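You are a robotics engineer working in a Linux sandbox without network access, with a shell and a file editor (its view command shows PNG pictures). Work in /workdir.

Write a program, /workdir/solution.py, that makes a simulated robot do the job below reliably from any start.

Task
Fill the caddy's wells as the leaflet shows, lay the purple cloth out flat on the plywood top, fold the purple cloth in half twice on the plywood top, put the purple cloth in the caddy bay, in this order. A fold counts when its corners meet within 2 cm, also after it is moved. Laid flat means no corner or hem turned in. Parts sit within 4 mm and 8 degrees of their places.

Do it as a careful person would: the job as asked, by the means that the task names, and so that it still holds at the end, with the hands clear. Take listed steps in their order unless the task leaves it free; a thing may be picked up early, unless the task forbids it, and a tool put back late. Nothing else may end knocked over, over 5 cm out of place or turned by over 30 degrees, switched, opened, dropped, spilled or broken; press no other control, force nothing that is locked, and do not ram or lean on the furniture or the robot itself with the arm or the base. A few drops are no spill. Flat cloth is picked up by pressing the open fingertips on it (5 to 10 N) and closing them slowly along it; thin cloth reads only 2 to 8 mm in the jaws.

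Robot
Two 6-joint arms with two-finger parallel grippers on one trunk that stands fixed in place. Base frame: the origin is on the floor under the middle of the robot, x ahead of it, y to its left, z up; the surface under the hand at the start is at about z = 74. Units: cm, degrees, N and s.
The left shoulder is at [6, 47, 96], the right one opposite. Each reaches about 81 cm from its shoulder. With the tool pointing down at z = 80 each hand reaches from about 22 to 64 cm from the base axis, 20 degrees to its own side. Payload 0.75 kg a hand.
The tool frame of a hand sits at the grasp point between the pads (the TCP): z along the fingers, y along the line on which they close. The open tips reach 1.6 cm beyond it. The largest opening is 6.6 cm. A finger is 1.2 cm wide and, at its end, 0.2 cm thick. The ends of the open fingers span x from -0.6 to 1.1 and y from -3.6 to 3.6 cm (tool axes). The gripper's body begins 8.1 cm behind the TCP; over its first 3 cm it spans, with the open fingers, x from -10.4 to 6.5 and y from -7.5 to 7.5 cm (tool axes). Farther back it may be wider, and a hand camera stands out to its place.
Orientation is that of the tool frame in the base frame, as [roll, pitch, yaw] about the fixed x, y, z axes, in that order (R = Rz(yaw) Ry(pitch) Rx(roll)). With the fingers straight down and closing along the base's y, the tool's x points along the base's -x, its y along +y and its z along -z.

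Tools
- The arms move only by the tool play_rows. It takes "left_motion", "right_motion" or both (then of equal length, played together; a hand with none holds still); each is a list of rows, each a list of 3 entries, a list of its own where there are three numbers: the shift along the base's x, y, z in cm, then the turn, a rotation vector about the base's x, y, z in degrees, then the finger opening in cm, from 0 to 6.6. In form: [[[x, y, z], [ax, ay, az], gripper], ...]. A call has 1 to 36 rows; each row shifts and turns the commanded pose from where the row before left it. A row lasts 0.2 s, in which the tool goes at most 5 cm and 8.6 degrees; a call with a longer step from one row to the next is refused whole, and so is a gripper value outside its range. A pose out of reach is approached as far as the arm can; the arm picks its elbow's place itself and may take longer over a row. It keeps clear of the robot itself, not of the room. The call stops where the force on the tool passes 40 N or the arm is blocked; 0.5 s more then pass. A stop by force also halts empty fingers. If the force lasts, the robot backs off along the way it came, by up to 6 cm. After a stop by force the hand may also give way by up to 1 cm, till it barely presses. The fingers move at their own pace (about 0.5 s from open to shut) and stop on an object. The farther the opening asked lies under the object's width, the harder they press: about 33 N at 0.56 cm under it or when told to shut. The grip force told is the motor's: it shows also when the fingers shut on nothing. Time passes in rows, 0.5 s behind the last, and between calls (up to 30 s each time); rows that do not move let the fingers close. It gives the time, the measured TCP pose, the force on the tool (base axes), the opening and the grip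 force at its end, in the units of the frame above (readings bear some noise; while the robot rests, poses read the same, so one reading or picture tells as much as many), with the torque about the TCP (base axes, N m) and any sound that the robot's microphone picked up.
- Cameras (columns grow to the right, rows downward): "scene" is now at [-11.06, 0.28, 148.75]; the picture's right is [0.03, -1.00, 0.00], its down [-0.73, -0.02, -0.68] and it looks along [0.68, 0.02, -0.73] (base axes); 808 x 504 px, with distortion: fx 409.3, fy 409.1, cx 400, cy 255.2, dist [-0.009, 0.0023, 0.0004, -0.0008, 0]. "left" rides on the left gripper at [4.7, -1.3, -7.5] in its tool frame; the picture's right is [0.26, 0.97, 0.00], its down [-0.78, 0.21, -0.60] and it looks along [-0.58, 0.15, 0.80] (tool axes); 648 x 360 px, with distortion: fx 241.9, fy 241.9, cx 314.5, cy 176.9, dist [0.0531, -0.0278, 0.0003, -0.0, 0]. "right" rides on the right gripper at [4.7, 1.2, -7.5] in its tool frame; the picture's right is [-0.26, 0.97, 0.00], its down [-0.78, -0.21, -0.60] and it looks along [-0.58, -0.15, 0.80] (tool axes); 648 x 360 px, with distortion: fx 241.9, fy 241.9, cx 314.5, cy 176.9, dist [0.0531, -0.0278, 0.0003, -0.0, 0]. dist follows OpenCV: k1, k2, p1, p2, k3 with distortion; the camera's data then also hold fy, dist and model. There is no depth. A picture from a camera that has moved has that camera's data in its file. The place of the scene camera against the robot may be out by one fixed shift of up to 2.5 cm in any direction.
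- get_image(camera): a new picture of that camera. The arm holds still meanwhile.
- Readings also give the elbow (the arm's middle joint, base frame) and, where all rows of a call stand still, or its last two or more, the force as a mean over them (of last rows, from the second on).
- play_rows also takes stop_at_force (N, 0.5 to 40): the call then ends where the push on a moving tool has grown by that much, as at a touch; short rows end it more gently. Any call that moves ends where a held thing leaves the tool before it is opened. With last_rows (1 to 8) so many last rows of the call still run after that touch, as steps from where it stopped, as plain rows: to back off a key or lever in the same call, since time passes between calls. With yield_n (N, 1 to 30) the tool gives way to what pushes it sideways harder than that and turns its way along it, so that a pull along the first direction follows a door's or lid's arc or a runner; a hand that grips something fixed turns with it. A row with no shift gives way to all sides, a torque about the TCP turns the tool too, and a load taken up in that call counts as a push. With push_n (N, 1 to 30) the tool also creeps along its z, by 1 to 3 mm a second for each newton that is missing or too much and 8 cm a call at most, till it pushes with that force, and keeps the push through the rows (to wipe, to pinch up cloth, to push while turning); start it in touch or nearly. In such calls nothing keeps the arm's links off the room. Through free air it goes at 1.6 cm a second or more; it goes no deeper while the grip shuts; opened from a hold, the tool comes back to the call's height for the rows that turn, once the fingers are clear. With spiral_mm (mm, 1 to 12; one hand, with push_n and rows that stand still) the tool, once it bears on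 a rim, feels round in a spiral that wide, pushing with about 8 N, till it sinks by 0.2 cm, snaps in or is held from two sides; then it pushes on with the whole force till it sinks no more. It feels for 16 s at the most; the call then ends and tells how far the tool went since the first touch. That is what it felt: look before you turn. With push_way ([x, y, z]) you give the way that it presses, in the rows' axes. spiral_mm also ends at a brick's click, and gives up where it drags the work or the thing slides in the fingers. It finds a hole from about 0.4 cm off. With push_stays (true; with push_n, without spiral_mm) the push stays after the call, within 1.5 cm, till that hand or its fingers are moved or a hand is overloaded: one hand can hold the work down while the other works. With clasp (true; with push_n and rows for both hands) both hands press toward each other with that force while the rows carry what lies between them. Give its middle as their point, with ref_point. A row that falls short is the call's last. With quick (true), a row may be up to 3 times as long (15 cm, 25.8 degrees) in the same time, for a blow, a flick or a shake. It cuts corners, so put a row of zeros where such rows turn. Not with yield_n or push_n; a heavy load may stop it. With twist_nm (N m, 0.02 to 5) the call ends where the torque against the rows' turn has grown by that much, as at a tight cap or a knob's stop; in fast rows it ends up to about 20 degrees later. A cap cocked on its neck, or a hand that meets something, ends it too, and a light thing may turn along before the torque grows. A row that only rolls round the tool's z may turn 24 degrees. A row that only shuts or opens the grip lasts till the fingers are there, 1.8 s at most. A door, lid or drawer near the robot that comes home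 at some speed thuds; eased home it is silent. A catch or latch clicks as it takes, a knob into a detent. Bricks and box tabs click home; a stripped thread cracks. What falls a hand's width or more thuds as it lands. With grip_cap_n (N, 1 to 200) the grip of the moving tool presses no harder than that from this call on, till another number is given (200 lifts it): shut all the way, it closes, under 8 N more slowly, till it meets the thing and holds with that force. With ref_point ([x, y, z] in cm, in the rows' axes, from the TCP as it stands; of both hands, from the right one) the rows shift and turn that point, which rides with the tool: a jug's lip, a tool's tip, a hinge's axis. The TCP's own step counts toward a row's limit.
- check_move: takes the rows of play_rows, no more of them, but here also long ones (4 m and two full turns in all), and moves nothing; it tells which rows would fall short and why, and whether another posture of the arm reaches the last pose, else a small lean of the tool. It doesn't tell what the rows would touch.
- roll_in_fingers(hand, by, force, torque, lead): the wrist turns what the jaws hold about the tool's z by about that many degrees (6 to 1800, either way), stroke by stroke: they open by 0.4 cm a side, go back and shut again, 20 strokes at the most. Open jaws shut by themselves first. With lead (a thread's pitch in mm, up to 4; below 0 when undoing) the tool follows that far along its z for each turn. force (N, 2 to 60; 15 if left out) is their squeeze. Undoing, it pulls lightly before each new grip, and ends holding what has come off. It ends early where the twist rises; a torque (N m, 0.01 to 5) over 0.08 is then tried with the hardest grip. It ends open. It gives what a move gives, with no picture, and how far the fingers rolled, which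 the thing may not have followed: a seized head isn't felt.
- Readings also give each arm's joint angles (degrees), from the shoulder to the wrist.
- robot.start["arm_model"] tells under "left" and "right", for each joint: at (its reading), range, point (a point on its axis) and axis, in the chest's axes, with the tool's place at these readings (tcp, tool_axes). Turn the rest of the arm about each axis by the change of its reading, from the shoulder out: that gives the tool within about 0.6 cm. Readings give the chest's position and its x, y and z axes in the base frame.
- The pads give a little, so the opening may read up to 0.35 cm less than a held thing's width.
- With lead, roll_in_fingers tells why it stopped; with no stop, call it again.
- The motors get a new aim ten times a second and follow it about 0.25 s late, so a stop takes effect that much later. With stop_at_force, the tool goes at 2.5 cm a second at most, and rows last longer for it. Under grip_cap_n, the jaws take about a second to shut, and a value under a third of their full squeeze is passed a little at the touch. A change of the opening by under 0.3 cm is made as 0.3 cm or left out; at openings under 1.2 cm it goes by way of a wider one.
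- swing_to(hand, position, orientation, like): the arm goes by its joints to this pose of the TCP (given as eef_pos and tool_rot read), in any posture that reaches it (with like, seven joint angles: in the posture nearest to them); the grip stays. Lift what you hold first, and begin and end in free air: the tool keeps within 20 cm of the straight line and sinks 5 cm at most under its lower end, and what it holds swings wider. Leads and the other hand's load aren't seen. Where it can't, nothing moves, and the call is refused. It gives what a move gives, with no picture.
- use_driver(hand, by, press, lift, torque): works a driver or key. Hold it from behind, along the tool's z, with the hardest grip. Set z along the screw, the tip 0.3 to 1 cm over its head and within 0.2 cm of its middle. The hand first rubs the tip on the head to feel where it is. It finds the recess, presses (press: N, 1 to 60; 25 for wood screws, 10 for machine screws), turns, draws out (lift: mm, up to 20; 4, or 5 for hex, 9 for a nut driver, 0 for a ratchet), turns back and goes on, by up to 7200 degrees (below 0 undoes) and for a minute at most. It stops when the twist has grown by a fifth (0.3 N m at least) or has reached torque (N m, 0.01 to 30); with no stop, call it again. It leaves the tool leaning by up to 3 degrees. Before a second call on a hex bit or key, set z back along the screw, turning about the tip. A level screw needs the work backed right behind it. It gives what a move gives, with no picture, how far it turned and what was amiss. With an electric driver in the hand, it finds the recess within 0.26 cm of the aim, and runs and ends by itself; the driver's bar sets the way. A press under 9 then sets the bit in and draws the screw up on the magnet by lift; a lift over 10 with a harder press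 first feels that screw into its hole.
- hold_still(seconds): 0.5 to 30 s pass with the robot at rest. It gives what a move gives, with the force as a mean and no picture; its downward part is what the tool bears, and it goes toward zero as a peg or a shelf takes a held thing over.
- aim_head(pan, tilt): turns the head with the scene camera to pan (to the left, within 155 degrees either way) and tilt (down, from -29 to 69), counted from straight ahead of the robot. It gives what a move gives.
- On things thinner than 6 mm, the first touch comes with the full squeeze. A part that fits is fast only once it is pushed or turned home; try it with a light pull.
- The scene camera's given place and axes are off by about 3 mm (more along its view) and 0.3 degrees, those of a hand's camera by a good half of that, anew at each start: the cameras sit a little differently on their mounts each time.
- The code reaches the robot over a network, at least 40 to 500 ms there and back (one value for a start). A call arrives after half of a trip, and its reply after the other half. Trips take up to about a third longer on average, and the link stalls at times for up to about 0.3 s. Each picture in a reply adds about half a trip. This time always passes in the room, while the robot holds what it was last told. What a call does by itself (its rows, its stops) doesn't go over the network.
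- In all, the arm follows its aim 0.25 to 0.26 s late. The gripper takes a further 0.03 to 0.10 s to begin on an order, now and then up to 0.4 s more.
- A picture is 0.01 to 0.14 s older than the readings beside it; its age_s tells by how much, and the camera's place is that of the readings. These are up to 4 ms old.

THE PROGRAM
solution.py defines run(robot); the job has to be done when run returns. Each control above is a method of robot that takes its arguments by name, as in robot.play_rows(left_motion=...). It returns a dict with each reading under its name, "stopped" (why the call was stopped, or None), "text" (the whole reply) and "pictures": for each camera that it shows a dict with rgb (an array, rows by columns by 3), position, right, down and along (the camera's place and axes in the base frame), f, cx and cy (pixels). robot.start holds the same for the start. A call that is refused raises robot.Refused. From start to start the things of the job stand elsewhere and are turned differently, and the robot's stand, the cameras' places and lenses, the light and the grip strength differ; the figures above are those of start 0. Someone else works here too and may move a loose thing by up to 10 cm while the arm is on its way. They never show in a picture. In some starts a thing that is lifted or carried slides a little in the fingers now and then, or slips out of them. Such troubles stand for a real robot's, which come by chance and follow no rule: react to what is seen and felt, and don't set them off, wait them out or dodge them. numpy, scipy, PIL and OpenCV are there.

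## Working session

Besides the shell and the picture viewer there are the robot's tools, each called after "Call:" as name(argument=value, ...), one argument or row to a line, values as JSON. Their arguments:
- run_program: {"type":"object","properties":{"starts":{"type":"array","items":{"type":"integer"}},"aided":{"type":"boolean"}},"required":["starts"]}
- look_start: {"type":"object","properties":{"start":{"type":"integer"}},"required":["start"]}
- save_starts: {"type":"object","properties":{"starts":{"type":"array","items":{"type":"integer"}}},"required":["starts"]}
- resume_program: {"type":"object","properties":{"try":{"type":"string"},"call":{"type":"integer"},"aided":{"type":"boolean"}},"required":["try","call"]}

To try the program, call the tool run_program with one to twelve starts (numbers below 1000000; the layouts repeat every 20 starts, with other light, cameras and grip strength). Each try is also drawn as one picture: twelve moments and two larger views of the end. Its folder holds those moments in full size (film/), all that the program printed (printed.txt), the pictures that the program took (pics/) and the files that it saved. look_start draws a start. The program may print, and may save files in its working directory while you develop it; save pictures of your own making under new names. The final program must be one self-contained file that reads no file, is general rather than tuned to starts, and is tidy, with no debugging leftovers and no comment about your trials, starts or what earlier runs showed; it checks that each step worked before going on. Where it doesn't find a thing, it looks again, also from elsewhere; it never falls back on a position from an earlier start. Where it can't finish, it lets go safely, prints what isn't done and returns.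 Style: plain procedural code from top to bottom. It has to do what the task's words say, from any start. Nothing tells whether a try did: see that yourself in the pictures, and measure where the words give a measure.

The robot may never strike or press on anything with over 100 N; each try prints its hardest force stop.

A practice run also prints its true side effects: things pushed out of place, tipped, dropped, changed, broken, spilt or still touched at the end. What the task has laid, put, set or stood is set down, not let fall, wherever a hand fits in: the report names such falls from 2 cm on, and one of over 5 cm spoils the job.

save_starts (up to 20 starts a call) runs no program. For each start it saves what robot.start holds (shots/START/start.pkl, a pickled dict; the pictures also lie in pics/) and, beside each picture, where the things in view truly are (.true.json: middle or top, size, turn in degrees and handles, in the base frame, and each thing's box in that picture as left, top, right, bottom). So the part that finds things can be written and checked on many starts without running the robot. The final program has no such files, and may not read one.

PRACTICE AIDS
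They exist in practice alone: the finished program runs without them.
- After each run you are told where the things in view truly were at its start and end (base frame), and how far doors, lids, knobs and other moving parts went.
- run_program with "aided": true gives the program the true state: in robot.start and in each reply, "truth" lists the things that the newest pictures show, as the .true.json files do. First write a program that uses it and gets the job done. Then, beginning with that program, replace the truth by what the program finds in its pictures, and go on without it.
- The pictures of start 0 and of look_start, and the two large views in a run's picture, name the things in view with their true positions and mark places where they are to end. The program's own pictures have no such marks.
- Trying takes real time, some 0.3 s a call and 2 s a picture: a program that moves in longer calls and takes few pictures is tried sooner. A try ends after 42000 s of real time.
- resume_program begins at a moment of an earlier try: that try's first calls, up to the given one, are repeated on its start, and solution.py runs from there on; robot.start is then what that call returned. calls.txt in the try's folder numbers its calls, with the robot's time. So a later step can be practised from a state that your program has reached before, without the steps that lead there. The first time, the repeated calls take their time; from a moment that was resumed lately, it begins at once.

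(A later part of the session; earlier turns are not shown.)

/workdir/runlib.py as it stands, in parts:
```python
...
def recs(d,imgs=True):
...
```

```bash
cd /workdir && cat src/clothsee.py src/dev.py; cat exp_x1.py exp_k10.py exp_k8.py; cat t121.py
```

```text
# -------------------------------------------------------- seeing the cloth

CLOTH_SIDE = 30.0
HALF = CLOTH_SIDE / 2


def neutral_of(cam):
    """The camera's colour cast, read from the grey things in the picture."""
    values = tints(cam, 0)[::3, ::3].reshape(-1, 2)
    neutral = np.zeros(2)
    for width in (0.2, 0.12, 0.08):
        near = values[np.linalg.norm(values - neutral, axis=1) < width]
        if len(near) > 100:
            neutral = np.median(near, 0)
    return neutral.astype(np.float32)


def purple_mask(cam):
    """The pixels of the largest purple thing in the picture."""
    red, blue = np.moveaxis(tints(cam, neutral_of(cam)), 2, 0)
    loose = cv2.morphologyEx(((blue > 0.08) & (red > 0.03)).astype(np.uint8), cv2.MORPH_OPEN, np.ones((2, 2), np.uint8))
    loose = np.roll(loose, (-1, -1), (0, 1)) | loose
    loose &= ((blue > 0.08) & (red > 0.03))
    count, labels = cv2.connectedComponents(cv2.morphologyEx(loose, cv2.MORPH_CLOSE, np.ones((3, 3), np.uint8)))
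    sure = np.bincount(labels[(blue > 0.3) & (red > 0.14) & (red < blue + 0.15)], minlength=count)
    sure[0] = 0
    return ndimage.binary_fill_holes((sure > max(40, 0.15 * sure.max()))[labels]).astype(np.uint8)


def outline_of(cam, z):
    """The cloth's outline on the level plane z: points 0.25 cm apart, anticlockwise; None if it isn't in view."""
    smooth = cv2.GaussianBlur(cv2.resize(purple_mask(cam) * 255, None, fx=3, fy=3, interpolation=cv2.INTER_LINEAR), (0, 0), 1.2)
    contours, _ = cv2.findContours((smooth > 110).astype(np.uint8), cv2.RETR_EXTERNAL, cv2.CHAIN_APPROX_NONE)
    if not contours:
        return None
    points = on_plane(cam, (max(contours, key=cv2.contourArea)[:, 0] - 1) / 3, z)[:, :2]
    if cv2.contourArea(points.astype(np.float32), True) < 0:
        points = points[::-1]
    points = ndimage.gaussian_filter1d(points, 1.5, axis=0, mode="wrap")
    along = np.r_[0, np.cumsum(np.linalg.norm(np.roll(points, -1, 0) - points, axis=1))]
    steps = np.arange(0, along[-1], 0.25)
    return np.stack([np.interp(steps, along[:-1], points[:, k], period=along[-1]) for k in (0, 1)], 1)


def area_of(outline):
    return cv2.contourArea(outline.astype(np.float32))


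def middle_of(outline):
    moments = cv2.moments(outline.astype(np.float32))
    return np.array([moments["m10"], moments["m01"]]) / max(moments["m00"], 1e-6)


def tips_of(outline, arm=3.5, bluntest=142):
    """The outline's outward corners: place, opening angle and the direction into the cloth."""
    span = int(arm / 0.25)
    ahead, behind = np.roll(outline, -span, 0) - outline, np.roll(outline, span, 0) - outline
    angle = np.degrees(np.arctan2(ahead[:, 0] * behind[:, 1] - ahead[:, 1] * behind[:, 0], np.sum(ahead * behind, 1))) % 360
    found = np.flatnonzero((angle == ndimage.minimum_filter1d(angle, span + 1, mode="wrap")) & (angle < bluntest))
    return [{"xy": outline[k], "angle": float(angle[k]), "inward": heading(ahead[k]) + angle[k] / 2, "index": int(k)}
            for k in found]


def squares_for(outline, seen):
    """Where the cloth would lie with its flaps opened, as middles and yaws: the likeliest first, then those nearly as likely."""
    tangent = np.roll(outline, -4, 0) - np.roll(outline, 4, 0)
    tangent /= np.maximum(np.linalg.norm(tangent, axis=1, keepdims=True), 1e-6)
    found = []
    for yaw in np.arange(-45, 45, 1.0):
        points, along = turned(outline, -yaw), np.abs(turned(tangent, -yaw))
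        choices = []
        for values, slant in zip(points.T, along.T):
            shifts = np.array([values.min() + HALF, values.max() - HALF])[:, None] + np.outer([1, -1], np.arange(-0.2, 1.5, 0.1))
            beyond = np.abs(values - shifts[..., None]) - HALF
            on_hems = 0.25 * np.sum(np.exp(-(beyond / 0.7) ** 2) * (slant < 0.3) * seen - np.clip(beyond - 0.8, 0, 3), -1)
            choices.append([(merits.max(), tried[np.argmax(merits)]) for merits, tried in zip(on_hems, shifts)])
        found += [(a + b, yaw, x, y) for a, x in choices[0] for b, y in choices[1]]
    found.sort(reverse=True)
    return [(turned([x, y], yaw), yaw) for score, yaw, x, y in found
            if score > found[0][0] - 5 and not 0 < abs(wrap(yaw - found[0][1], 90)) < 5]


def normals_of(outline, span=12):
    ahead = np.roll(outline, -span, 0) - np.roll(outline, span, 0)
    return turned(ahead / np.maximum(np.linalg.norm(ahead, axis=1, keepdims=True), 1e-6), -90)


def lacks_of(outline, middle, yaw):
    """How far each point of the outline has to move outward to get to this square's hems."""
    points, normals = turned(outline - middle, -yaw), turned(normals_of(outline), -yaw)
    return np.maximum(np.min((HALF - np.sign(normals) * points) / np.maximum(np.abs(normals), 1e-3), 1), 0)


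def depths_in(outline, points):
    contour = outline.astype(np.float32)
    return np.array([cv2.pointPolygonTest(contour, (float(x), float(y)), True) for x, y in points])


def edge_along(points, axis, expected, across, span):
    """Where on an axis an edge lies, read within span of a place across it, from the points nearest to that; nan if it isn't seen."""
    off = np.abs(points[:, 1 - axis] - across)
    near = np.flatnonzero((np.abs(points[:, axis] - expected) < 2.0) & (off < span))
    return np.median(points[near[np.argsort(off[near])[:32]], axis]) if len(near) >= 8 else np.nan


def look_at_cloth(job):
    """The cloth's outline as the head sees it with the hands out of the way; None if it isn't found."""
    rot = tool_rot(np.clip(heading(-aimed_pose(job, "left")[1][:, 0]), -60, 60))
    cross_to(job, "left", (PARK["left"] + [4, 0, -2], rot), rest=2)
    resync(job, ["left"])
    cam = scene_look(job)
    return outline_of(cam, job["table"] + 0.2)


def close_outline(job, hand, target, distance, rot):
    """The cloth's outline in the hand's camera, which looks at target; which of its points are true edges; and the picture."""
    poses = [viewing_pose(job, hand, at_height(target, job["table"]), distance, tool_rot(heading(-rot[:, 0]), tilt))
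             for tilt in sorted(range(-30, 41, 5), key=abs)]
    cross_to(job, hand, max(poses, key=lambda pose: min(joint_margin(joints_at(job, hand, *pose)), 2)), FULL_OPEN, rest=2)
    resync(job, [hand])
    return outline_in_hand(job, hand)


def outline_in_hand(job, hand):
    cam = hand_look(job, hand)
    outline = outline_of(cam, job["table"] + 0.2)
    if outline is None:
        return np.zeros((0, 2)), np.zeros(0, bool), cam
    cam["hidden"] = cv2.dilate(cam["hidden"], np.ones((7, 7), np.uint8))
    seen = visible(cam, project(cam, np.c_[outline, np.full(len(outline), job["table"] + 0.2)]))
    return outline, ndimage.minimum_filter1d(seen, 5, mode="wrap"), cam


def edge_in_hand(job, cam, x, covered):
    """The y of the top's left edge at x, as this picture shows it to both sides of the cloth, which may cover so much of each."""
    expected, offsets = left_edge(job, x), np.arange(-3, 3.01, 0.1)
    places = lattice(x + np.r_[-13:-covered:0.3, covered:16:0.3], expected + offsets, [job["table"]])
    pixels = project(cam, places).reshape(-1, len(offsets), 2)
    pixels = pixels[visible(cam, pixels).all(1)]
    if len(pixels) < 8:
        note("edge unseen")
        return expected
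    woodiness = np.median(sample(tints(cam, 0), pixels) @ unit(WOOD_TINT), 0)
    fall = -ndimage.gaussian_filter1d(woodiness, 2, order=1)[10:-10]
    note("edge", offsets[10 + np.argmax(fall)], fall.max(), len(pixels))
    return expected + offsets[10 + np.argmax(fall)] * (fall.max() > 0.012)


# DEV-ONLY
import pickle as _pickle, time as _time
_REC = []
_T0 = _time.time()
_LOG = [None]
DEV_LIMIT = 380


def note(*a):
    if _LOG[0] is None:
        _LOG[0] = open('log.txt', 'a')
    t = _REC[-1]['t'] if _REC else 0
    print('[%d %.0f %.0f]' % (len([r for r in _REC if r['name'] != 'start']), t, _time.time() - _T0),
          *[np.round(x, 2).tolist() if isinstance(x, (np.ndarray, float, np.floating)) else x for x in a], file=_LOG[0], flush=True)


class _Spy:
    def __init__(self, robot):
        self._r = robot
        self.start = robot.start
        self.Refused = robot.Refused
        self.truth = {}
        self._f = open('rec.pkl', 'wb')
        self._keep('start', {}, robot.start)

    def _keep(self, name, k, r):
        d = {a: b for a, b in r.items() if a != 'pictures'}
        d['pictures'] = {c: {a: b for a, b in p.items() if a != 'rgb'} for c, p in (r.get('pictures') or {}).items()}
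        rec = dict(name=name, args=k, reply=d, t=r.get('t', _REC[-1]['t'] if _REC else 0), real=_time.time() - _T0)
        for t in r.get('truth') or []:
            self.truth[t['name']] = t
        _REC.append(rec)
        _pickle.dump(rec, self._f)
        self._f.flush()

    def __getattr__(self, name):
        fn = getattr(self._r, name)

        def call(**k):
            r = fn(**k)
            self._keep(name, k, r)
            return r
        return call


_NAMES = {'tin': 'wax tin', 'blue': 'pocket lube can', 'green': 'tyre sealant bottle', 'red': 'chrome polish bottle', 'teal': 'visor spray bottle', 'orange': 'touch-up paint bottle', 'white': 'spare bulb case'}


def _shift(job):
    if 'shift' not in job:
        T = job['robot'].truth
        if 'care kit caddy' not in T: return np.zeros(3)
        job['shift'] = job['caddy']['pos'] - at_height(T['care kit caddy']['centre'], 74)
    return job['shift']


def part_error(job, name, pos, rot):
    t = job['robot'].truth.get(_NAMES[name])
    if not t: return None
    return (pos + rot[:, 2] * PARTS[name][-1][2] / 2 - _shift(job) - t['centre']).round(2).tolist(), t['tilt'], round(wrap(heading(rot[:, 0]) - t['yaw'] - 90, part_symmetry(name) or 1e-3))


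def well_error(job, name):
    T = job['robot'].truth
    if _NAMES[name] not in T or 'care kit caddy' not in T: return None
    t, c = T[_NAMES[name]], T['care kit caddy']
    local = rot_z(-c['yaw'] - 90) @ (np.array(t['centre']) - c['centre']) - [*WELLS[name][0], PARTS[name][-1][2] / 2 - 1.1]
    return local.round(2).tolist(), t['tilt'], round(wrap(t['yaw'] - c['yaw'], part_symmetry(name) or 1e-3)), 'caddy', c['centre'][:2], c['yaw']


_LAYOUTS = {0: [45.9, 27.6], 1: [45.6, 29.3], 2: [45.5, 37.0], 3: [39.1, 26.7], 4: [45.1, 33.6], 5: [37.9, 32.3], 6: [42.4, 11.0], 7: [36.8, 22.0], 8: [52.5, 27.5], 9: [46.6, 23.2], 10: [47.3, 30.5], 11: [46.6, 36.1], 12: [46.9, 21.9], 13: [53.2, 22.3], 14: [48.6, 28.3], 15: [36.0, 13.9], 16: [48.1, 30.4], 17: [47.9, 20.8], 18: [43.3, 26.2], 19: [51.8, 28.7]}


def _layout(job):
    t = job['robot'].truth.get('purple cloth')
    return min(_LAYOUTS, key=lambda k: np.linalg.norm(np.subtract(_LAYOUTS[k], t['centre'][:2]))) if t else 0


def _corners(job):
    t = job['robot'].truth.get('purple cloth')
    return None if not t else np.array(t['own_corners']) + _shift(job)


def _see(job, share, span, idle):
    c = _corners(job)
    if c is None: return note('SEE', share, span, idle)
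    t = job['robot'].truth['purple cloth']
    note('SEE', share, span, idle, 'open', t['lies_open'], 'top', t['top_z'], c.round(1), 'sides', np.linalg.norm(c - np.roll(c, 1, 0), axis=1).round(1))


def _spots(job, spots):
    c = _corners(job)
    if c is None: return
    for h, s in spots.items():
        d = np.linalg.norm(c[:, :2] - s, axis=1)
        note('SPOT', h, s, 'to corners', d.round(2))


def _gaps(job, tag):
    c = _corners(job)
    if c is None: return
    note('GAPS', tag, [round(float(np.linalg.norm(c[i] - c[j])), 1) for i, j in ((0, 1), (2, 3), (0, 3), (1, 2), (0, 2), (1, 3))], c.round(1), 'top', job['robot'].truth['purple cloth']['top_z'])


def _peek(job, tag, hands=()):
    for h in hands: hand_look(job, h)
    scene_look(job)
    _gaps(job, tag)
    note('PEEK', tag, [(h, fingertips(job, h).round(1).tolist(), job[h]['opening']) for h in HANDS])


def _closeups(job, hand, xy, yaw, tag):
    rot = pinch_rot(job, hand, xy, yaw, range(0, 360, 15))[1]
    close_outline(job, hand, xy, 22, rot)
    _gaps(job, tag)


def _flaps(job, tag, hands, yaw, look=False):
    if look:
        for h in hands: hand_look(job, h)
        scene_look(job)
    c = _corners(job)
    if c is None: return
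    for h in hands:
        tip = fingertips(job, h)
        local = np.c_[turned(c[:, :2] - tip[:2], -yaw), c[:, 2] - 74.1]
        near = np.argsort(np.linalg.norm(local[:, :2], axis=1))[:2] if len(hands) > 1 else range(4)
        note('FLAPS', tag, h, 'tip', tip.round(1), 'hold', job[h]['opening'], ' '.join('%s%s' % ('ABCD'[k], local[k].round(1).tolist()) for k in sorted(near)), 'top', job['robot'].truth['purple cloth']['top_z'])


def _corner_truth(job, xy):
    c = _corners(job)
    if c is None: return
    k = np.argmin(np.linalg.norm(c[:, :2] - xy, axis=1))
    note('   true', 'ABCD'[k], 'off %.2f high %.1f' % (np.linalg.norm(c[k, :2] - xy), c[k, 2] - 74.1), c[k, :2] - xy)


def _curling(job, edge):
    hand_look(job, 'left')
    c = _corners(job)
    pos, rot = tool_pose(job, 'left')
    outer = pos + rot @ (TIP + [0, job['left']['opening'] / 2, 0])
    note('CURLING outer', outer - [0, edge, 74], 'force', job['left']['force'], 'corner', c is not None and c[np.argmax(c[:, 1])] - [outer[0], edge, 74.1],
         'edge err', job['robot'].truth and edge - _shift(job)[1] - job['robot'].truth.get('plywood top', {'top': [0, np.nan]})['top'][1] - 65)


def _numbered(job):
    c = _corners(job)
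    if c is None: return
    ways = np.degrees(np.arctan2(*(c - c.mean(0))[:, 1::-1].T))
    note('   numbered', ''.join('ABCD'[np.argmin(np.abs(wrap(ways - job['facing'] - 90 * k)))] for k in range(4)))


def run(robot):
    job = begin(robot)
    turn_over(job, box_on_top(job), 2.0, ((0.88, 0.17, 45), (0.66, 0.32, 5), (0.35, 0.38, -30), (-0.1, 0.38, -42), (-0.55, 0.32, -42), (-0.9, 0.22, -42)))


DEV_LIMIT = 1700


def _variant(job):
    note('LAYOUT', _layout(job))
    return dict(skip=True)


DEV_LIMIT = 1700


def _variant(job):
    note('LAYOUT', _layout(job))
    return dict(skip=False)
# notch at the open corners of the strip against the true gaps
from jobs import *
import glob
def notch(outline,corner,inward):
    local=turned(outline-corner,-inward)
    k=np.argmin(np.linalg.norm(local,axis=1));p=np.roll(local,18-k,0)[:37]
    best=(0,0)
    for a in range(len(p)):
        for b in range(a+4,min(a+18,len(p))):
            c=p[b]-p[a];n=turned(unit(c),90)
            if n[0]<0.88: continue
            best=max(best,(((p[a:b]-p[a])@n).max(),np.linalg.norm(c)))
    return best
ims=[]
for d in sorted(sum([glob.glob('runs/%s_start*'%r) for r in sys.argv[1:]],[])):
    d=d[5:]
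    if not os.path.exists('tmp/job_%s.pkl'%d): continue
    job=job_of(d);R=recs('runs/'+d,False);L=logof(d);f1=None
    for l in L:
        if 'GAPS fold1' in l: f1=arr(l)
        if 'STRIP' in l and 'array' in l:
            i=recno(l);at(job,R,i);outline,seen,cam=outline_in_hand(job,'left')
            box=eval(l[l.index('STRIP')+6:],{'array':np.array,'np':np});m,yaw,size=box
            o=f1[np.argsort(f1[:,1])];out=d
            for s,p in ((-1,o[:2]),(1,o[2:])):
                c=m+turned(size/2*[1,s],yaw);n=notch(outline,c,yaw+180+45*s)
                e=p[1]-p[0];e=e*np.sign(e[0]+1e-6)
                out+=' | true dx %4.1f out %4.1f dz %.1f  depth %.2f chord %.2f'%(e[0],s*e[1],abs(e[2]),*n)
                im=top_view(cam,cam['rgb'],(c[0]-5,c[0]+3),(c[1]-4,c[1]+4),74.2,.05)[0][::-1,::-1].copy()
                im=np.clip(im*(170/max(np.percentile(im.mean(2),80),1)),0,255).astype(np.uint8)
                cv2.putText(im,'%s %.1f,%.1f'%(d[-3:],e[0],s*e[1]),(3,12),0,.42,(255,255,255),1);cv2.putText(im,'%.2f %.1f'%n,(3,26),0,.42,(255,255,255),1);ims.append(im)
            print(out,size.round(1))
grid(ims,10)
```

```bash
cd /workdir && cat src/motion.py && cat jobs.py && grep -n "STOPPED" runs/064_start*/log.txt | cut -c1-260
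```

```text
# ------------------------------------------------------------------ moving

HANDS = ("left", "right")
PARK = {"left": np.array([28.0, 58.0, 106.0]), "right": np.array([28.0, -62.0, 106.0])}
FULL_OPEN, LONGEST_REACH = 6.6, 59.6
TIP = np.array([0.65, 0.0, 1.55])


def take_readings(job, reply):
    for hand in HANDS:
        pos, rot = reading(reply, hand)
        job[hand].update(read=(pos, rot), q=inverse(hand, pos, rot), opening=reply[hand + "_opening"],
                         force=np.array(reply[hand + "_contact_force"], float))
    job["time"] = reply["t"]


def new_job(robot):
    job = {"robot": robot, "table": 74.0, "light": {}, "loose": {}, "seated": set(), "leaflet": None}
    for hand in HANDS:
        pos, rot = reading(robot.start, hand)
        cam = camera_of(robot.start["pictures"][hand])
        job[hand] = {"grip": FULL_OPEN, "errors": np.zeros(len(ERROR_SPREAD)), "sightings": [],
                     "mount": (rot.T @ (cam["pos"] - pos), cam["axes"] @ rot)}
    take_readings(job, robot.start)
    for hand in HANDS:
        forget_command(job, hand)
    return job


def tool_pose(job, hand):
    return true_pose(hand, job[hand]["errors"], job[hand]["q"])


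def aimed_pose(job, hand):
    return true_pose(hand, job[hand]["errors"], inverse(hand, *job[hand]["aim"]))


def joints_at(job, hand, pos, rot):
    return joints_for(hand, job[hand]["errors"], np.asarray(pos, float), rot)


def joint_lead(q, slack):
    """How far beyond q the joints must be told to go, against their load and their friction; slack is the way each last turned."""
    dip, roll, bend = np.radians([q[1] + q[2] - 90, q[3], q[4]])
    on_elbow = 1.2 * np.cos(dip) + 0.23 * (np.cos(dip) * np.cos(bend) - np.sin(dip) * np.sin(bend) * np.cos(roll))
    on_shoulder = 0.68 * math.sin(math.radians(q[1] + ELBOW_OFFSET)) + on_elbow / 3
    return slack * [0.12, 0.12 + 0.72 * abs(on_shoulder), 0.32, 0.1, 0.15, 0.15] - [0, 1.3 * on_shoulder, 0.39 * on_elbow, 0, 0, 0]


def forget_command(job, hand):
    """Take the arm to be told to stay where it is, as it is after a stop."""
    arm, slack = job[hand], np.array([0.0, 1, 1, 0, 0, 0])
    arm.update(aim=arm["read"], slack=slack, lead=joint_lead(arm["q"], slack))


def led_rows(arm, hand, rows, moving):
    """The rows to send so that the arm follows the given ones, each with the arm's state after it.

    A move gets one more row in front, which takes up the joints' friction."""
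    aims = [arm["aim"]]
    for shift, turn, _ in rows:
        aims.append((aims[-1][0] + shift, rot_vec(turn) @ aims[-1][1]))
    joints = np.array([inverse(hand, *aim) for aim in aims])
    steps = [(k + 1, joints[k + 1] - joints[k], row[2]) for k, row in enumerate(rows)]
    slack, lead = arm["slack"], arm["lead"]
    command = forward(hand, joints[0] + lead)
    sent = []
    for k, turning, grip in [(0, *steps[0][1:])] * moving + steps:
        slack = np.clip(slack + turning / 0.05, -1, 1)
        lacking = (joint_lead(joints[k], slack) - lead) * moving
        for share in (1.0, 0.6, 0.3, 0.0):
            pos, rot = forward(hand, joints[k] + lead + share * lacking)
            shift, turn = pos - command[0], vec_rot(rot @ command[1].T)
            excess = max(np.linalg.norm(shift) / 4.97, np.linalg.norm(turn) / 8.55, 1.0)
            if excess == 1.0:
                break
        lead, command = lead + share * lacking, (pos, rot)
        sent.append(([(shift / excess).round(4).tolist(), (turn / excess).round(4).tolist(), float(grip)],
                     {"aim": aims[k], "slack": slack, "lead": lead, "grip": grip}))
    return sent


def play_together(job, motions, **options):
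    """Play rows on one or both hands and keep track of where they are aimed. Gives why it stopped early, or None."""
    moving = any(np.any(shift) or np.any(turn) for rows in motions.values() for shift, turn, _ in rows)
    sent = {hand: led_rows(job[hand], hand, rows, moving) for hand, rows in motions.items()}
    for first in range(0, len(next(iter(sent.values()))), 36):
        chunks = {hand: steps[first:first + 36] for hand, steps in sent.items()}
        reply = job["robot"].play_rows(**options, **{hand + "_motion": [row for row, _ in steps] for hand, steps in chunks.items()})
        take_readings(job, reply)
        job["text"] = reply["text"]  # DEV
        stopped = reply["stopped"] or ("out of reach" if "out of reach" in reply["text"] else None)
        for hand, steps in chunks.items():
            arm = job[hand]
            arm.update(steps[-1][1])
            if "push_n" in options:
                arm["aim"] = (at_height(arm["aim"][0], arm["read"][0][2]), arm["aim"][1])
            if stopped or np.linalg.norm(arm["aim"][0] - arm["read"][0]) > 6.0:
                if not stopped: note("ASTRAY", hand, arm["aim"][0], arm["read"][0])  # DEV
                forget_command(job, hand)
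        if stopped:
            note("STOPPED", list(motions), stopped[:90], [(tool_pose(job, h)[0].round(1), job[h]["force"]) for h in motions])
            return stopped
    return None


def play(job, hand, rows, **options):
    return play_together(job, {hand: rows}, **options)


def still_rows(grip, count):
    return [(np.zeros(3), np.zeros(3), grip)] * count


def leg_poses(hand, start_q, goal_q, count):
    """Poses along a straight line of the TCP, the tool turning as the joints would, kept within the arm's reach."""
    start, goal = forward(hand, start_q)[0], forward(hand, goal_q)[0]
    poses = []
    for share in np.arange(1, count + 1) / count:
        rot = forward(hand, start_q + (goal_q - start_q) * share)[1]
        pos = start + (goal - start) * share
        wrist = pos - rot[:, 2] * HAND_LENGTH - SHOULDER[hand]
        poses.append((pos - unit(wrist) * max(0.0, np.linalg.norm(wrist) - LONGEST_REACH), rot))
    return poses


def leg_rows(hand, aim, goal_q, count, grip):
    poses = [aim] + leg_poses(hand, inverse(hand, *aim), goal_q, count)
    return [(b[0] - a[0], vec_rot(b[1] @ a[1].T), grip) for a, b in zip(poses, poses[1:])], poses[-1]


def move_together(job, paths, grips=None, step=4.0, turn=7.5, rest=0, **options):
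    """Take one or both tools through lists of true poses, leg by leg, with at most step cm and turn degrees a row."""
    grips = {hand: job[hand]["grip"] for hand in paths} | (grips or {})
    aims = {hand: job[hand]["aim"] for hand in paths}
    motions = {hand: [] for hand in paths}
    for goals in zip(*paths.values()):
        joints = {hand: joints_at(job, hand, *goal) for hand, goal in zip(paths, goals)}
        count = 1
        while True:
            legs = {hand: leg_rows(hand, aims[hand], joints[hand], count, grips[hand]) for hand in paths}
            excess = max(max(np.linalg.norm(shift) / step, np.linalg.norm(swing) / turn)
                         for rows, _ in legs.values() for shift, swing, _ in rows)
            if excess <= 1.0 or count > 200:
                break
            count = max(count + 1, int(count * excess))
        for hand, (rows, aim) in legs.items():
            motions[hand] += rows
            aims[hand] = aim
    return play_together(job, {hand: rows + still_rows(grips[hand], rest) for hand, rows in motions.items()}, **options)


def move(job, hand, poses, grip=None, **options):
    return move_together(job, {hand: poses}, None if grip is None else {hand: grip}, **options)


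def set_grip(job, hand, grip, rows=2, **options):
    return play(job, hand, still_rows(grip, rows), **options)


def resync(job, hands, gain=1.0):
    """Count further moves from where the resting hands have got to, which takes out their lag."""
    for hand in hands:
        (pos, rot), (read_pos, read_rot) = job[hand]["aim"], job[hand]["read"]
        job[hand]["aim"] = (pos + gain * (read_pos - pos), rot_vec(gain * vec_rot(read_rot @ rot.T)) @ rot)


def arrive(job, poses, tolerance, tries=3, **options):
    """Bring the hands to these poses, correcting until they are within tolerance of them in the level."""
    for _ in range(tries):
        stopped = move_together(job, {hand: [pose] for hand, pose in poses.items()}, rest=2, **options)
        miss = max(np.linalg.norm((tool_pose(job, hand)[0] - pose[0])[:2]) for hand, pose in poses.items())
        note("arrive", [(tool_pose(job, hand)[0] - pose[0]).round(2).tolist() for hand, pose in poses.items()])
        resync(job, poses, 0.8)
        if miss < tolerance or stopped:
            break
    return miss


def raised(pose, height):
    return pose[0] + height * UP, pose[1]


def backed(pose, distance):
    return pose[0] - distance * pose[1][:, 2], pose[1]


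def run_up(job, hand, pose, onward):
    """A pose short of this one, from which every joint arrives turning the way that it will go on."""
    q = joints_at(job, hand, *pose)
    way = joints_at(job, hand, *onward) - q
    return true_pose(hand, job[hand]["errors"], q - np.where(way > -0.05, 1, -1) * np.maximum(np.abs(way), 0.4))


def withdraw(job, hand, poses, step=2.5):
    """Take the hand out into free air, and make sure that it has got there."""
    move(job, hand, poses, step=step, rest=2)
    short = np.linalg.norm(aimed_pose(job, hand)[0] - tool_pose(job, hand)[0])
    note("withdrawn", tool_pose(job, hand)[0] - aimed_pose(job, hand)[0])
    resync(job, [hand])
    if short > 0.6:
        move(job, hand, poses[-1:], rest=1)


def joint_path(job, hand, start, goal):
    """Poses from start to goal along which every joint turns evenly."""
    first, last = joints_at(job, hand, *start), joints_at(job, hand, *goal)
    probes = [forward(hand, first + (last - first) * share) for share in np.linspace(0, 1, 9)]
    count = max(max(np.linalg.norm(b[0] - a[0]) / 4.2, np.linalg.norm(vec_rot(b[1] @ a[1].T)) / 7.6)
                for a, b in zip(probes, probes[1:])) * 8
    shares = np.linspace(0, 1, int(count) + 2)[1:]
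    return [true_pose(hand, job[hand]["errors"], first + (last - first) * share) for share in shares]


def path_clearance(job, poses, points, without=None):
    placed = np.array([pos + points @ rot.T for pos, rot in poses])
    return np.minimum(clearance(job, placed, without), ground_clearance(job, placed)).min(1)


def path_margin(job, poses, points, without):
    """By how much a path keeps its distance from things: 2 cm, or less near its ends if they lie nearer."""
    poses = poses[:1] + [pose for a, b in zip(poses, poses[1:]) for pose in (((a[0] + b[0]) / 2, a[1]), b)]
    room = path_clearance(job, poses, points, without)
    places = np.array([pos for pos, _ in poses])
    wanted = [room[end] + 0.15 * np.linalg.norm(places - places[end], axis=1) for end in (0, -1)]
    return np.min(room + 0.15 - np.minimum(np.minimum(*wanted), 2.0))


def cross_to(job, hand, goal, grip=None, load=None, rest=0):
    """Take the hand to goal through free air, round or over what is in the way; load is a held part and its pose."""
    points = hand_points(job[hand]["opening"] if load else FULL_OPEN)
    if load:
        points = np.vstack([points] + [load[1] + piece_corners(piece) @ load[2].T for piece in PARTS[load[0]]])
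    start = aimed_pose(job, hand)
    halfway = true_pose(hand, job[hand]["errors"], (joints_at(job, hand, *start) + joints_at(job, hand, *goal)) / 2)
    best = (-np.inf,)
    for back, up, ends in ((0, 0, 0), (0, 2, 0), (0, 3, 2), (5, 3, 0), (4, 8, 4), (10, 4, 0), (10, 10, 7), (16, 8, 3)):
        middle = (np.maximum(halfway[0] + [-back, 0, up], [24, -np.inf, 0]), halfway[1])
        stops = [start] + [raised(start, ends)] * (ends > 0) + [middle] * (up > 0) + [raised(goal, ends)] * (ends > 0) + [goal]
        poses = [pose for a, b in zip(stops, stops[1:]) for pose in joint_path(job, hand, a, b)]
        margin = path_margin(job, [start] + poses, points, load and load[0]) - 0.01 * (back + up + ends)
        best = max(best, (margin, poses), key=lambda choice: choice[0])
        if margin > -0.05:
            break
    if up: note("cross", hand, back, up, best[0])  # DEV
    return move(job, hand, best[1], grip, step=4.8, turn=8.3, rest=rest)


def park(job, hand):
    pose = aimed_pose(job, hand)
    if pose[0][2] < job["table"] + 12:
        move(job, hand, [backed(pose, 3), raised(backed(pose, 6), job["table"] + 8 - pose[0][2])])
    cross_to(job, hand, (PARK[hand], tool_rot(0)))


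def hand_look(job, hand):
    """A new picture from the hand's camera, placed by what is known of the arm's errors."""
    arm = job[hand]
    cam = camera_of(job["robot"].get_image(camera=hand)["pictures"][hand])
    rot = cam["axes"].T @ arm["mount"][1]
    pos = cam["pos"] - rot @ arm["mount"][0]
    arm.update(read=(pos, rot), q=inverse(hand, pos, rot))
    cam.update(hidden=finger_mask(cam, pos, rot, arm["opening"]), q=arm["q"], hand=hand, light=job["light"].get(hand))
    return placed_camera(job, cam)


def placed_camera(job, cam):
    arm = job[cam["hand"]]
    pos, axes = true_camera(cam["hand"], arm["errors"], cam["q"], arm["mount"])
    return dict(cam, pos=pos, axes=axes)


def scene_look(job):
    cam = camera_of(job["robot"].get_image(camera="scene")["pictures"]["scene"])
    return dict(moved(cam, job["scene_error"]), light=job["light"].get("scene"))


def viewing_pose(job, hand, target, distance, rot):
    """The tool pose at which the hand's camera sees target clear of the fingers."""
    eye = job[hand]["mount"][0]
    return np.asarray(target, float) - rot @ (unit([-0.3, -0.08 * eye[1], 0.95]) * distance + eye), rot
# cached calibrated jobs of runs; look(d, rec) -> job with a fake robot that returns that record
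from dev0 import *
import os,re,ast,jobat
def job_of(d):
    f='/workdir/tmp/job_%s.pkl'%d
    if not os.path.exists(f):
        L=open('/workdir/runs/%s/log.txt'%d).read().split('\n')
        n=[int(l[1:].split()[0]) for l in L if '] SEE' in l][0]
        job,truth,call=jobat.job_at(d,n-1);pickle.dump(job,open(f,'wb'))
    return pickle.load(open(f,'rb'))
class Fake:
    def __init__(s,r): s.r=r
    def get_image(s,camera):
        getrgb(s.r['reply']['pictures'][camera]);return s.r['reply']
def at(job,R,i):
    for k in range(i,0,-1):
        if 'left_eef_pos' in R[k]['reply']: take_readings(job,R[k]['reply']);break
    job['robot']=Fake(R[i]);return job
def arr(l): return np.array(ast.literal_eval(re.search(r'\[\[.*\]\]',l).group(0)))
def logof(d): return open('/workdir/runs/%s/log.txt'%d).read().split('\n')
def recno(l): return int(l[1:].split()[0])
runs/064_start201/log.txt:101:[130 267 332] STOPPED ['left'] out of reach [(array([63.7, 31.7, 75.7]), array([-20.1,   6.5,  17.5]))]
runs/064_start203/log.txt:89:[143 340 492] STOPPED ['left'] stopped in row 4 (left hand): the force on the tool passed its limit at 50 N (the readings [(array([34.8, 49.2, 76.4]), array([-2.6, -1.1,  1.5]))]
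runs/064_start205/log.txt:66:[116 250 406] STOPPED ['left'] stopped in row 4 (left hand): the force on the tool passed its limit at 43 N (the readings [(array([34.9, 39.6, 76.1]), array([-4.2,  1.4,  1.3]))]
runs/064_start207/log.txt:26:[51 100 116] STOPPED ['left'] stopped in row 6 (left hand): the force on the tool passed its limit at 50 N (the readings [(array([36.6, 50.1, 76.4]), array([-0.5,  0.7, -0.9]))]
runs/064_start207/log.txt:201:[323 629 971] STOPPED ['left'] out of reach [(array([66.4, 45.9, 76.3]), array([14.2, -2.2, 14.7]))]
runs/064_start207/log.txt:208:[330 642 981] STOPPED ['left'] stopped in row 4 (left hand): the force on the tool passed its limit at 61 N (the readings [(array([32.4, 46.4, 76.3]), array([-5.3,  0.4,  0.2]))]
runs/064_start215/log.txt:87:[128 324 437] STOPPED ['left'] stopped in row 4 (left hand): the force on the tool passed its limit at 48 N (the readings [(array([34.1, 38.2, 76. ]), array([-2. ,  0.6,  2. ]))]
runs/064_start217/log.txt:125:[171 344 511] STOPPED ['left'] out of reach [(array([65.4, 38.2, 76. ]), array([-5.7,  2.6, 15.8]))]
```

```bash
cd /workdir && cat > t127.py <<'E'
from jobs import *
for a in sys.argv[1:]:
    d,n=a.split(':');n=int(n)
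    R=recs('runs/'+d,False)
    print(d)
    for k in range(n-3,n+3):
        r=R[k];A=r['args'];m=A.get('left_motion')
        if not m: print('  ',k,r['name']);continue
        P=r['reply']
        print('  ',k,len(m),{a:b for a,b in A.items() if 'motion' not in a},np.round(P['left_eef_pos'],1),np.round(P['left_tool_rot']),np.round(P['left_contact_force']),P['left_opening'],(P['stopped'] or '')[:60])
        if k in(n-1,n): print('       ',[np.round(x[0],1).tolist() for x in m[:8]])
E
python3 t127.py 064_start203:143 064_start205:116 064_start207:51 064_start207:330 064_start215:128
```

```text
064_start203
   140 15 {} [ 32.3  57.7 102.4] [179.  -3. 179.] [10.  4.  3.] 0.0 
   141 get_image
   142 7 {} [35.2 49.  82.2] [ 178.   -1. -153.] [2. 1. 4.] 0.0 
        [[0.2, -0.1, -0.4], [1.6, -1.1, -3.5], [1.2, -1.3, -3.5], [0.7, -1.5, -3.5], [0.3, -1.6, -3.4], [-0.2, -1.6, -3.3], [-0.6, -1.6, -3.1]]
   143 4 {} [35.3 48.9 75.8] [ 178.   -1. -154.] [-3. -1.  2.] 0.0 stopped in row 4 (left hand): the force on the tool passed i
        [[0.0, 0.0, 0.0], [-0.0, -0.1, -2.2], [-0.0, -0.1, -2.2], [-0.0, -0.1, -2.5]]
   144 11 {'push_n': 6, 'push_way': [0, 0, -1]} [35.3 62.3 75.9] [ 179.   -1. -154.] [-6. -6. 10.] 0.0 
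   145 4 {} [34.8 62.6 83.7] [ 178.   -2. -153.] [ 0.  0. -7.] 0.0 
064_start205
   113 12 {} [ 33.5  58.3 103.2] [-177.    2.  177.] [10.  4.  0.] 0.0 
   114 get_image
   115 9 {} [35.6 40.4 82.6] [-178.    0.  179.] [ 2. -0.  4.] 0.0 
        [[0.2, -0.0, -0.4], [1.7, -1.8, -2.7], [1.3, -2.1, -2.7], [0.9, -2.3, -2.7], [0.5, -2.4, -2.7], [0.1, -2.5, -2.6], [-0.3, -2.4, -2.6], [-0.7, -2.4, -2.5]]
   116 4 {} [35.7 40.3 75.8] [-178.    1.  180.] [-4.  1.  1.] 0.0 stopped in row 4 (left hand): the force on the tool passed i
        [[-0.0, -0.0, 0.0], [-0.0, 0.0, -2.2], [-0.0, 0.0, -2.2], [-0.0, 0.1, -2.5]]
   117 17 {'push_n': 6, 'push_way': [0, 0, -1]} [29.5  9.4 75.9] [-177.    0.  180.] [-5. 11. 10.] 0.0 
   118 4 {} [29.1  9.1 83.9] [-178.   -0.  179.] [-1.  0. -7.] 0.0 
064_start207
   48 get_image
   49 8 {} [31.1 47.3 85.9] [-180.   -4. -173.] [ 2. -0.  5.] 6.57 
   50 get_image
   51 6 {} [36.1 48.3 75.8] [-179.   -3. -177.] [-0.  1. -1.] 4.56 stopped in row 6 (left hand): the force on the tool passed i
        [[0.4, 0.1, 0.2], [1.7, 0.4, -2.3], [1.7, 0.4, -2.3], [1.7, 0.4, -2.3], [-0.5, -0.1, -2.1], [0.1, -0.0, -1.9]]
   52 10 {'push_n': 6, 'push_way': [0, 0, -1], 'grip_cap_n': 200} [36.2 48.5 75.8] [-179.   -3. -177.] [-5. -1. 12.] 0.22 
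   53 30 {} [30.  53.5 75.8] [-178.   -3. -178.] [1. 0. 5.] 0.22 
064_start207
   327 14 {} [ 31.8  55.9 103.3] [-177.    0.  122.] [10.  2.  2.] 6.04 
   328 get_image
   329 8 {} [32.  44.6 82.1] [-177.   -2.  152.] [1. 1. 4.] 0.0 
        [[0.1, -0.1, -0.4], [1.4, -1.4, -3.3], [0.9, -1.6, -3.2], [0.5, -1.7, -3.2], [0.0, -1.8, -3.1], [-0.4, -1.8, -3.0], [-0.8, -1.7, -2.8], [-1.2, -1.5, -2.6]]
   330 4 {} [31.9 44.6 75.8] [-178.   -2.  152.] [-5.  0.  0.] 0.99 stopped in row 4 (left hand): the force on the tool passed i
        [[0.0, 0.0, 0.0], [-0.0, -0.0, -2.2], [-0.0, -0.0, -2.2], [-0.0, -0.0, -2.5]]
   331 11 {'push_n': 6, 'push_way': [0, 0, -1]} [30.1 35.  75.8] [-180.   -1.  153.] [-2.  8. 18.] 0.0 
   332 4 {} [29.2 35.  83.6] [-179.   -2.  152.] [ 0. -0. -8.] 0.03 
064_start215
   125 32 {} [25.8  4.8 86.4] [-177.   23. -104.] [-5. 16. -0.] 6.59 
   126 get_image
   127 14 {} [32.3 38.  81.8] [178.   1. 180.] [10. -3. -6.] 0.0 
        [[0.1, 0.1, 0.9], [2.2, 2.2, -0.3], [1.9, 2.4, -0.3], [1.6, 2.5, -0.4], [1.4, 2.6, -0.4], [1.1, 2.7, -0.4], [0.8, 2.8, -0.4], [0.5, 2.8, -0.4]]
   128 4 {} [32.3 37.9 75.7] [179.   1. 179.] [-2.  1.  2.] 0.02 stopped in row 4 (left hand): the force on the tool passed i
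        [[-0.2, 0.1, -0.4], [-0.0, -0.1, -2.2], [-0.0, -0.1, -2.2], [-0.0, -0.1, -2.5]]
   129 14 {'push_n': 6, 'push_way': [0, 0, -1]} [41.3 52.6 75.8] [179.   1. 179.] [-11.  -4.  11.] 0.0 
   130 4 {} [40.8 53.2 84. ] [178.  -0. 180.] [-0.  0. -9.] 0.0 
```

```bash
cd /workdir && cat t120.py && timeout 500 python3 t120.py 064 2>&1 | cut -c1-220; for d in runs/064_start*; do echo $d $(grep -E "\] hem left" $d/log.txt | awk '{print $NF}') $(grep SURVEY $d/log.txt | cut -d' ' -f5-); done
```

```text
# felt height of the left fingertips in all presses
from jobs import *
import glob
for d in sorted(sum([glob.glob('runs/%s_start*'%r) for r in sys.argv[1:]],[])):
    d=d[5:]
    if not os.path.exists('tmp/job_%s.pkl'%d): continue
    job=job_of(d);R=recs('runs/'+d,False);out={}
    for i,r in enumerate(R):
        a=r['args']
        if 'push_n' in a and 'left_motion' in a and not r['reply']['stopped']:
            take_readings(job,r['reply']);pos,rot=tool_pose(job,'left');tip=fingertips(job,'left');op=job['left']['opening']
            h=tip[2]-0.5*abs(rot[2,0])-74
            out.setdefault(a['push_n'],[]).append('%.2f(%d,%d%s)'%(h,tip[0],tip[1]-left_edge(job,tip[0]),'' if rot[2,2]<-.97 else ' t%d'%np.degrees(np.arccos(-rot[2,2]))))
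    print(d)
    for k in sorted(out): print('  ',k,' '.join(out[k][:16]))
064_start200
   6 0.06(54,-25) 0.24(35,-12) -0.03(60,-12) 0.24(46,-57) 0.06(58,-12) 0.26(35,-59) 0.16(47,-49) 0.16(52,-17) 0.25(40,-13) 0.16(27,-60) -0.10(66,-5) 0.06(41,-58) 0.21(33,-11) -0.02(51,-54) -0.04(65,-13) 0.19(28,-41)
   8 0.02(52,-27) 0.04(52,-25) 0.08(45,-8) 0.12(45,-6) -0.02(61,-23) -0.03(64,-24) 0.21(36,-12) 0.26(35,-10)
   10 0.18(36,-34)
   12 0.17(45,-3) 0.17(44,-2) 0.20(44,-2) 0.24(35,-5) 0.28(35,-4) 0.22(35,-5) 0.24(35,-5) 0.33(36,-17) 0.30(35,-16) 0.33(35,-11) 0.32(35,-10) 0.34(35,-5) 0.36(35,-4) 0.32(35,-4) 0.36(35,-5)
064_start201
   6 0.25(50,-28) 0.29(39,-19) 0.24(49,-60) 0.06(65,-6) 0.32(33,-59) 0.20(51,-9) 0.28(42,-58)
   8 0.19(54,-33) 0.21(56,-31) 0.29(34,-58) 0.31(33,-60) 0.29(38,-12) 0.31(36,-10) 0.18(61,-33) 0.17(63,-33)
   10 0.29(43,-32)
   12 0.30(40,-5) 0.34(40,-4) 0.41(40,-17) 0.41(39,-16) 0.41(39,-11) 0.37(40,-10) 0.45(40,-5) 0.44(40,-4)
064_start203
   6 0.58(45,-36) 0.53(40,-21) 0.51(35,-59) 0.76(64,-9) 0.57(27,-54) 0.55(65,-6 t15) 0.61(27,-60) 0.53(65,-5 t15) 0.62(32,-45) 0.55(65,-6) 0.57(36,-53) 0.72(37,-4) 0.45(65,-35) 0.58(32,-47) 0.79(41,-6) 0.44(65,-28)
   8 0.60(46,-22) 0.62(47,-20) 0.71(36,-12) 0.76(34,-10) 0.51(59,-32) 0.52(61,-34) 0.60(38,-34) 0.62(36,-36)
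   10 0.65(32,-33)
   12 0.71(47,-2) 0.74(46,-2) 0.76(46,-4) 0.82(35,-5) 0.82(35,-4) 0.98(36,-17) 1.01(35,-16) 1.01(36,-11) 0.97(36,-10) 1.11(36,-5) 1.07(36,-4) 1.00(36,-4)
064_start205
   6 0.48(43,-29) 0.52(40,-17) 0.39(56,-8) 0.48(32,-60) 0.30(62,-5) 0.46(33,-56) 0.26(66,-9) 0.51(28,-33) 0.45(51,-8) 0.38(47,-31) 0.46(28,-60) 0.41(49,-10) 0.48(27,-60)
   8 0.38(46,-34) 0.40(48,-33) 0.30(50,-56) 0.28(52,-58) 0.54(34,-13) 0.57(32,-11) 0.49(34,-34) 0.52(33,-37)
   10 0.52(32,-33)
   12 0.44(47,-2) 0.48(47,-2) 0.49(47,-4) 0.58(36,-5) 0.60(35,-4) 0.66(36,-17) 0.66(35,-16) 0.65(35,-11) 0.62(35,-10) 0.66(35,-5) 0.69(35,-4)
064_start207
   6 0.62(42,-39) 0.78(36,-20) 0.74(58,-10) 0.56(38,-58) 0.82(41,-4) 0.53(67,-34) 0.49(53,-50) 0.87(28,-5) 0.55(67,-26) 0.73(32,-29) 0.34(48,0 t17) -0.23(48,-1 t17) 0.58(46,-40) 0.31(48,0 t17) -0.24(48,-1 t17) 0.56(47,-4
   8 0.69(61,-11) 0.72(63,-9) 0.76(41,-15) 0.86(38,-14) 0.69(64,-23) 0.79(66,-23) 0.77(40,-12) 0.74(40,-9)
   10 0.72(33,-31)
   12 0.85(48,-1) 0.86(47,0) 0.88(47,-1) 0.83(49,-1) 0.86(48,0) 0.93(48,0) 0.84(50,-1) 0.87(49,0) 0.92(49,-1) 0.86(51,-1) 0.86(50,0) 0.92(50,-1) 0.83(51,-1) 0.86(50,0) 0.91(50,0) 0.87(47,-1)
064_start208
   6 0.33(51,-32) 0.11(61,-9) 0.29(34,-13) 0.49(49,-56) -0.05(64,-5) 0.35(34,-28) 0.26(52,-56) 0.07(47,-5) 0.16(61,-44) 0.38(39,-59) 0.09(51,-8) -0.41(50,-1 t17) -0.92(50,-3 t17) 0.31(48,-42) 0.37(36,-55) 0.24(56,-56)
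   8 0.07(57,-11) 0.13(60,-10) 0.26(37,-12) 0.21(36,-10) 0.12(60,-32) 0.18(63,-34) 0.37(40,-35) 0.38(38,-37) 0.08(52,-10) 0.12(52,-7)
   10 0.33(41,-31)
   12 0.08(51,-3) 0.10(50,-2) 0.14(50,-3) 0.23(37,-5) 0.24(37,-4) 0.41(37,-17) 0.37(37,-16) 0.36(37,-11) 0.35(37,-10) 0.36(37,-5) 0.34(37,-4)
064_start209
   6 -0.11(54,-35) 0.22(33,-11) -0.08(58,-5) 0.17(34,-57) -0.09(64,-5) 0.13(40,-59) 0.15(39,-4) 0.12(47,-38) 0.27(29,-52) 0.03(51,-9) 0.14(40,-53) 0.23(27,-58)
   8 0.14(42,-12) 0.12(41,-9) -0.05(61,-22) -0.05(64,-21) 0.05(51,-41) 0.06(52,-44) 0.23(36,-33) 0.29(34,-35)
   10 0.18(39,-31)
   12 0.06(47,-2) 0.05(47,-2) 0.11(46,-4) 0.20(35,-5) 0.20(35,-4) 0.32(36,-17) 0.31(35,-16) 0.30(35,-11) 0.26(35,-10) 0.35(36,-5) 0.31(36,-4) 0.29(35,-4) 0.32(35,-4)
064_start211
   6 0.52(48,-24) 0.23(58,-18) 0.35(35,-10) 0.40(46,-58) 0.08(66,-6) 0.45(36,-60) 0.30(41,-4) 0.41(54,-39) 0.23(57,-8) 0.21(57,-51) 0.40(37,-6) 0.26(50,-39) 0.41(30,-59) 0.18(64,-24) 0.19(58,-5) 0.37(33,-50)
   8 0.14(61,-14) 0.10(64,-13) 0.33(41,-14) 0.35(40,-12) 0.11(63,-34) 0.15(65,-36) 0.31(42,-37) 0.31(41,-39)
   10 0.32(42,-32)
   12 0.26(50,-2) 0.24(49,-2) 0.26(49,-4) 0.25(50,-3) 0.30(49,-2) 0.32(49,-4) 0.43(37,-5) 0.40(37,-4) 0.45(38,-17) 0.47(37,-16) 0.48(38,-11) 0.45(38,-10) 0.50(37,-5) 0.50(37,-4)
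064_start214
   6 0.12(54,-30) 0.34(37,-14) 0.01(59,-7) 0.37(42,-61) -0.10(63,-5) 0.25(36,-26) 0.30(34,-58)
   8 0.14(44,-11) 0.21(42,-10) 0.20(48,-32) 0.22(47,-34) -0.02(59,-9) -0.00(61,-8) 0.05(61,-30) 0.01(64,-32)
   10 0.27(39,-32)
   12 0.26(36,-5) 0.23(36,-4) 0.43(36,-17) 0.46(35,-16) 0.40(35,-11) 0.32(35,-10) 0.38(36,-5) 0.37(35,-4) 0.36(35,-4) 0.42(35,-5)
064_start215
   6 0.46(45,-37) 0.28(53,-5) 0.54(34,-9) 0.23(36,-61) 0.33(67,-7) 0.43(33,-41) 0.35(68,-10) 0.30(30,-49) 0.44(53,-9) 0.33(33,-47) 0.48(42,-6) 0.27(34,-51) 0.38(65,-9) 0.41(31,-29) 0.28(48,-42) 0.01(43,0 t17)
   8 0.35(52,-24) 0.37(54,-22) 0.41(44,-10) 0.47(44,-7) 0.46(43,-7) 0.47(43,-5) 0.31(46,-39) 0.33(46,-41)
   10 0.41(37,-29)
   12 0.52(43,-2) 0.53(42,0) 0.54(42,-1) 0.50(43,-2) 0.55(43,-1) 0.54(43,-2) 0.53(43,-2) 0.55(42,-1) 0.54(42,-1) 0.57(36,-5) 0.59(35,-4) 0.64(36,-17) 0.65(35,-16) 0.62(35,-11) 0.60(35,-10) 0.69(36,-5)
064_start217
   6 0.48(54,-37) 0.73(42,-15) 0.48(62,-12) 0.70(44,-60) 0.39(66,-5) 0.57(34,-19) 0.03(53,0 t17) -0.56(53,-2 t17) 0.50(52,-42) 0.57(34,-10) 0.51(46,-56) 0.55(35,-59)
   8 0.45(55,-8) 0.50(55,-6) 0.55(37,-22) 0.73(35,-21) 0.48(51,-40) 0.48(51,-42) 0.49(63,-26) 0.50(65,-27)
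   10 0.52(43,-32)
   12 0.55(54,-3) 0.60(53,-1) 0.61(53,-1) 0.62(39,-5) 0.65(39,-4) 0.69(39,-17) 0.70(39,-16) 0.72(39,-11) 0.68(39,-10) 0.75(39,-5) 0.74(39,-4)
064_start218
   6 0.37(48,-29) 0.43(34,-18) 0.47(39,-58) 0.09(66,-5) 0.47(30,-53) 0.03(67,-10) 0.39(35,-21) 0.31(47,-39) 0.49(28,-59)
   8 0.17(58,-15) 0.19(60,-14) 0.40(38,-15) 0.44(36,-13) 0.45(36,-37) 0.48(35,-39) 0.26(58,-37) 0.22(61,-38)
   10 0.43(36,-33)
   12 0.30(48,-2) 0.32(47,-2) 0.32(47,-3) 0.45(36,-5) 0.46(36,-4) 0.55(36,-17) 0.55(35,-16) 0.55(36,-11) 0.51(36,-11) 0.55(35,-5) 0.54(35,-4)
runs/064_start200 29.76 [29.73, 29.52]
runs/064_start201 29.74 [29.64, 29.67]
runs/064_start203 29.91 [29.71, 29.55]
runs/064_start205 29.98 [29.91, 29.47]
runs/064_start207 30.31 [29.68, 29.81]
runs/064_start208 29.86 [29.8, 29.92]
runs/064_start209 29.35 [29.26, 30.28]
runs/064_start211 29.49 [29.2, 29.5]
runs/064_start214 29.47 [29.36, 29.56]
runs/064_start215 29.76 [29.77, 29.62]
runs/064_start217 29.92 [29.61, 29.53]
runs/064_start218 29.24 [28.97, 29.48]
```

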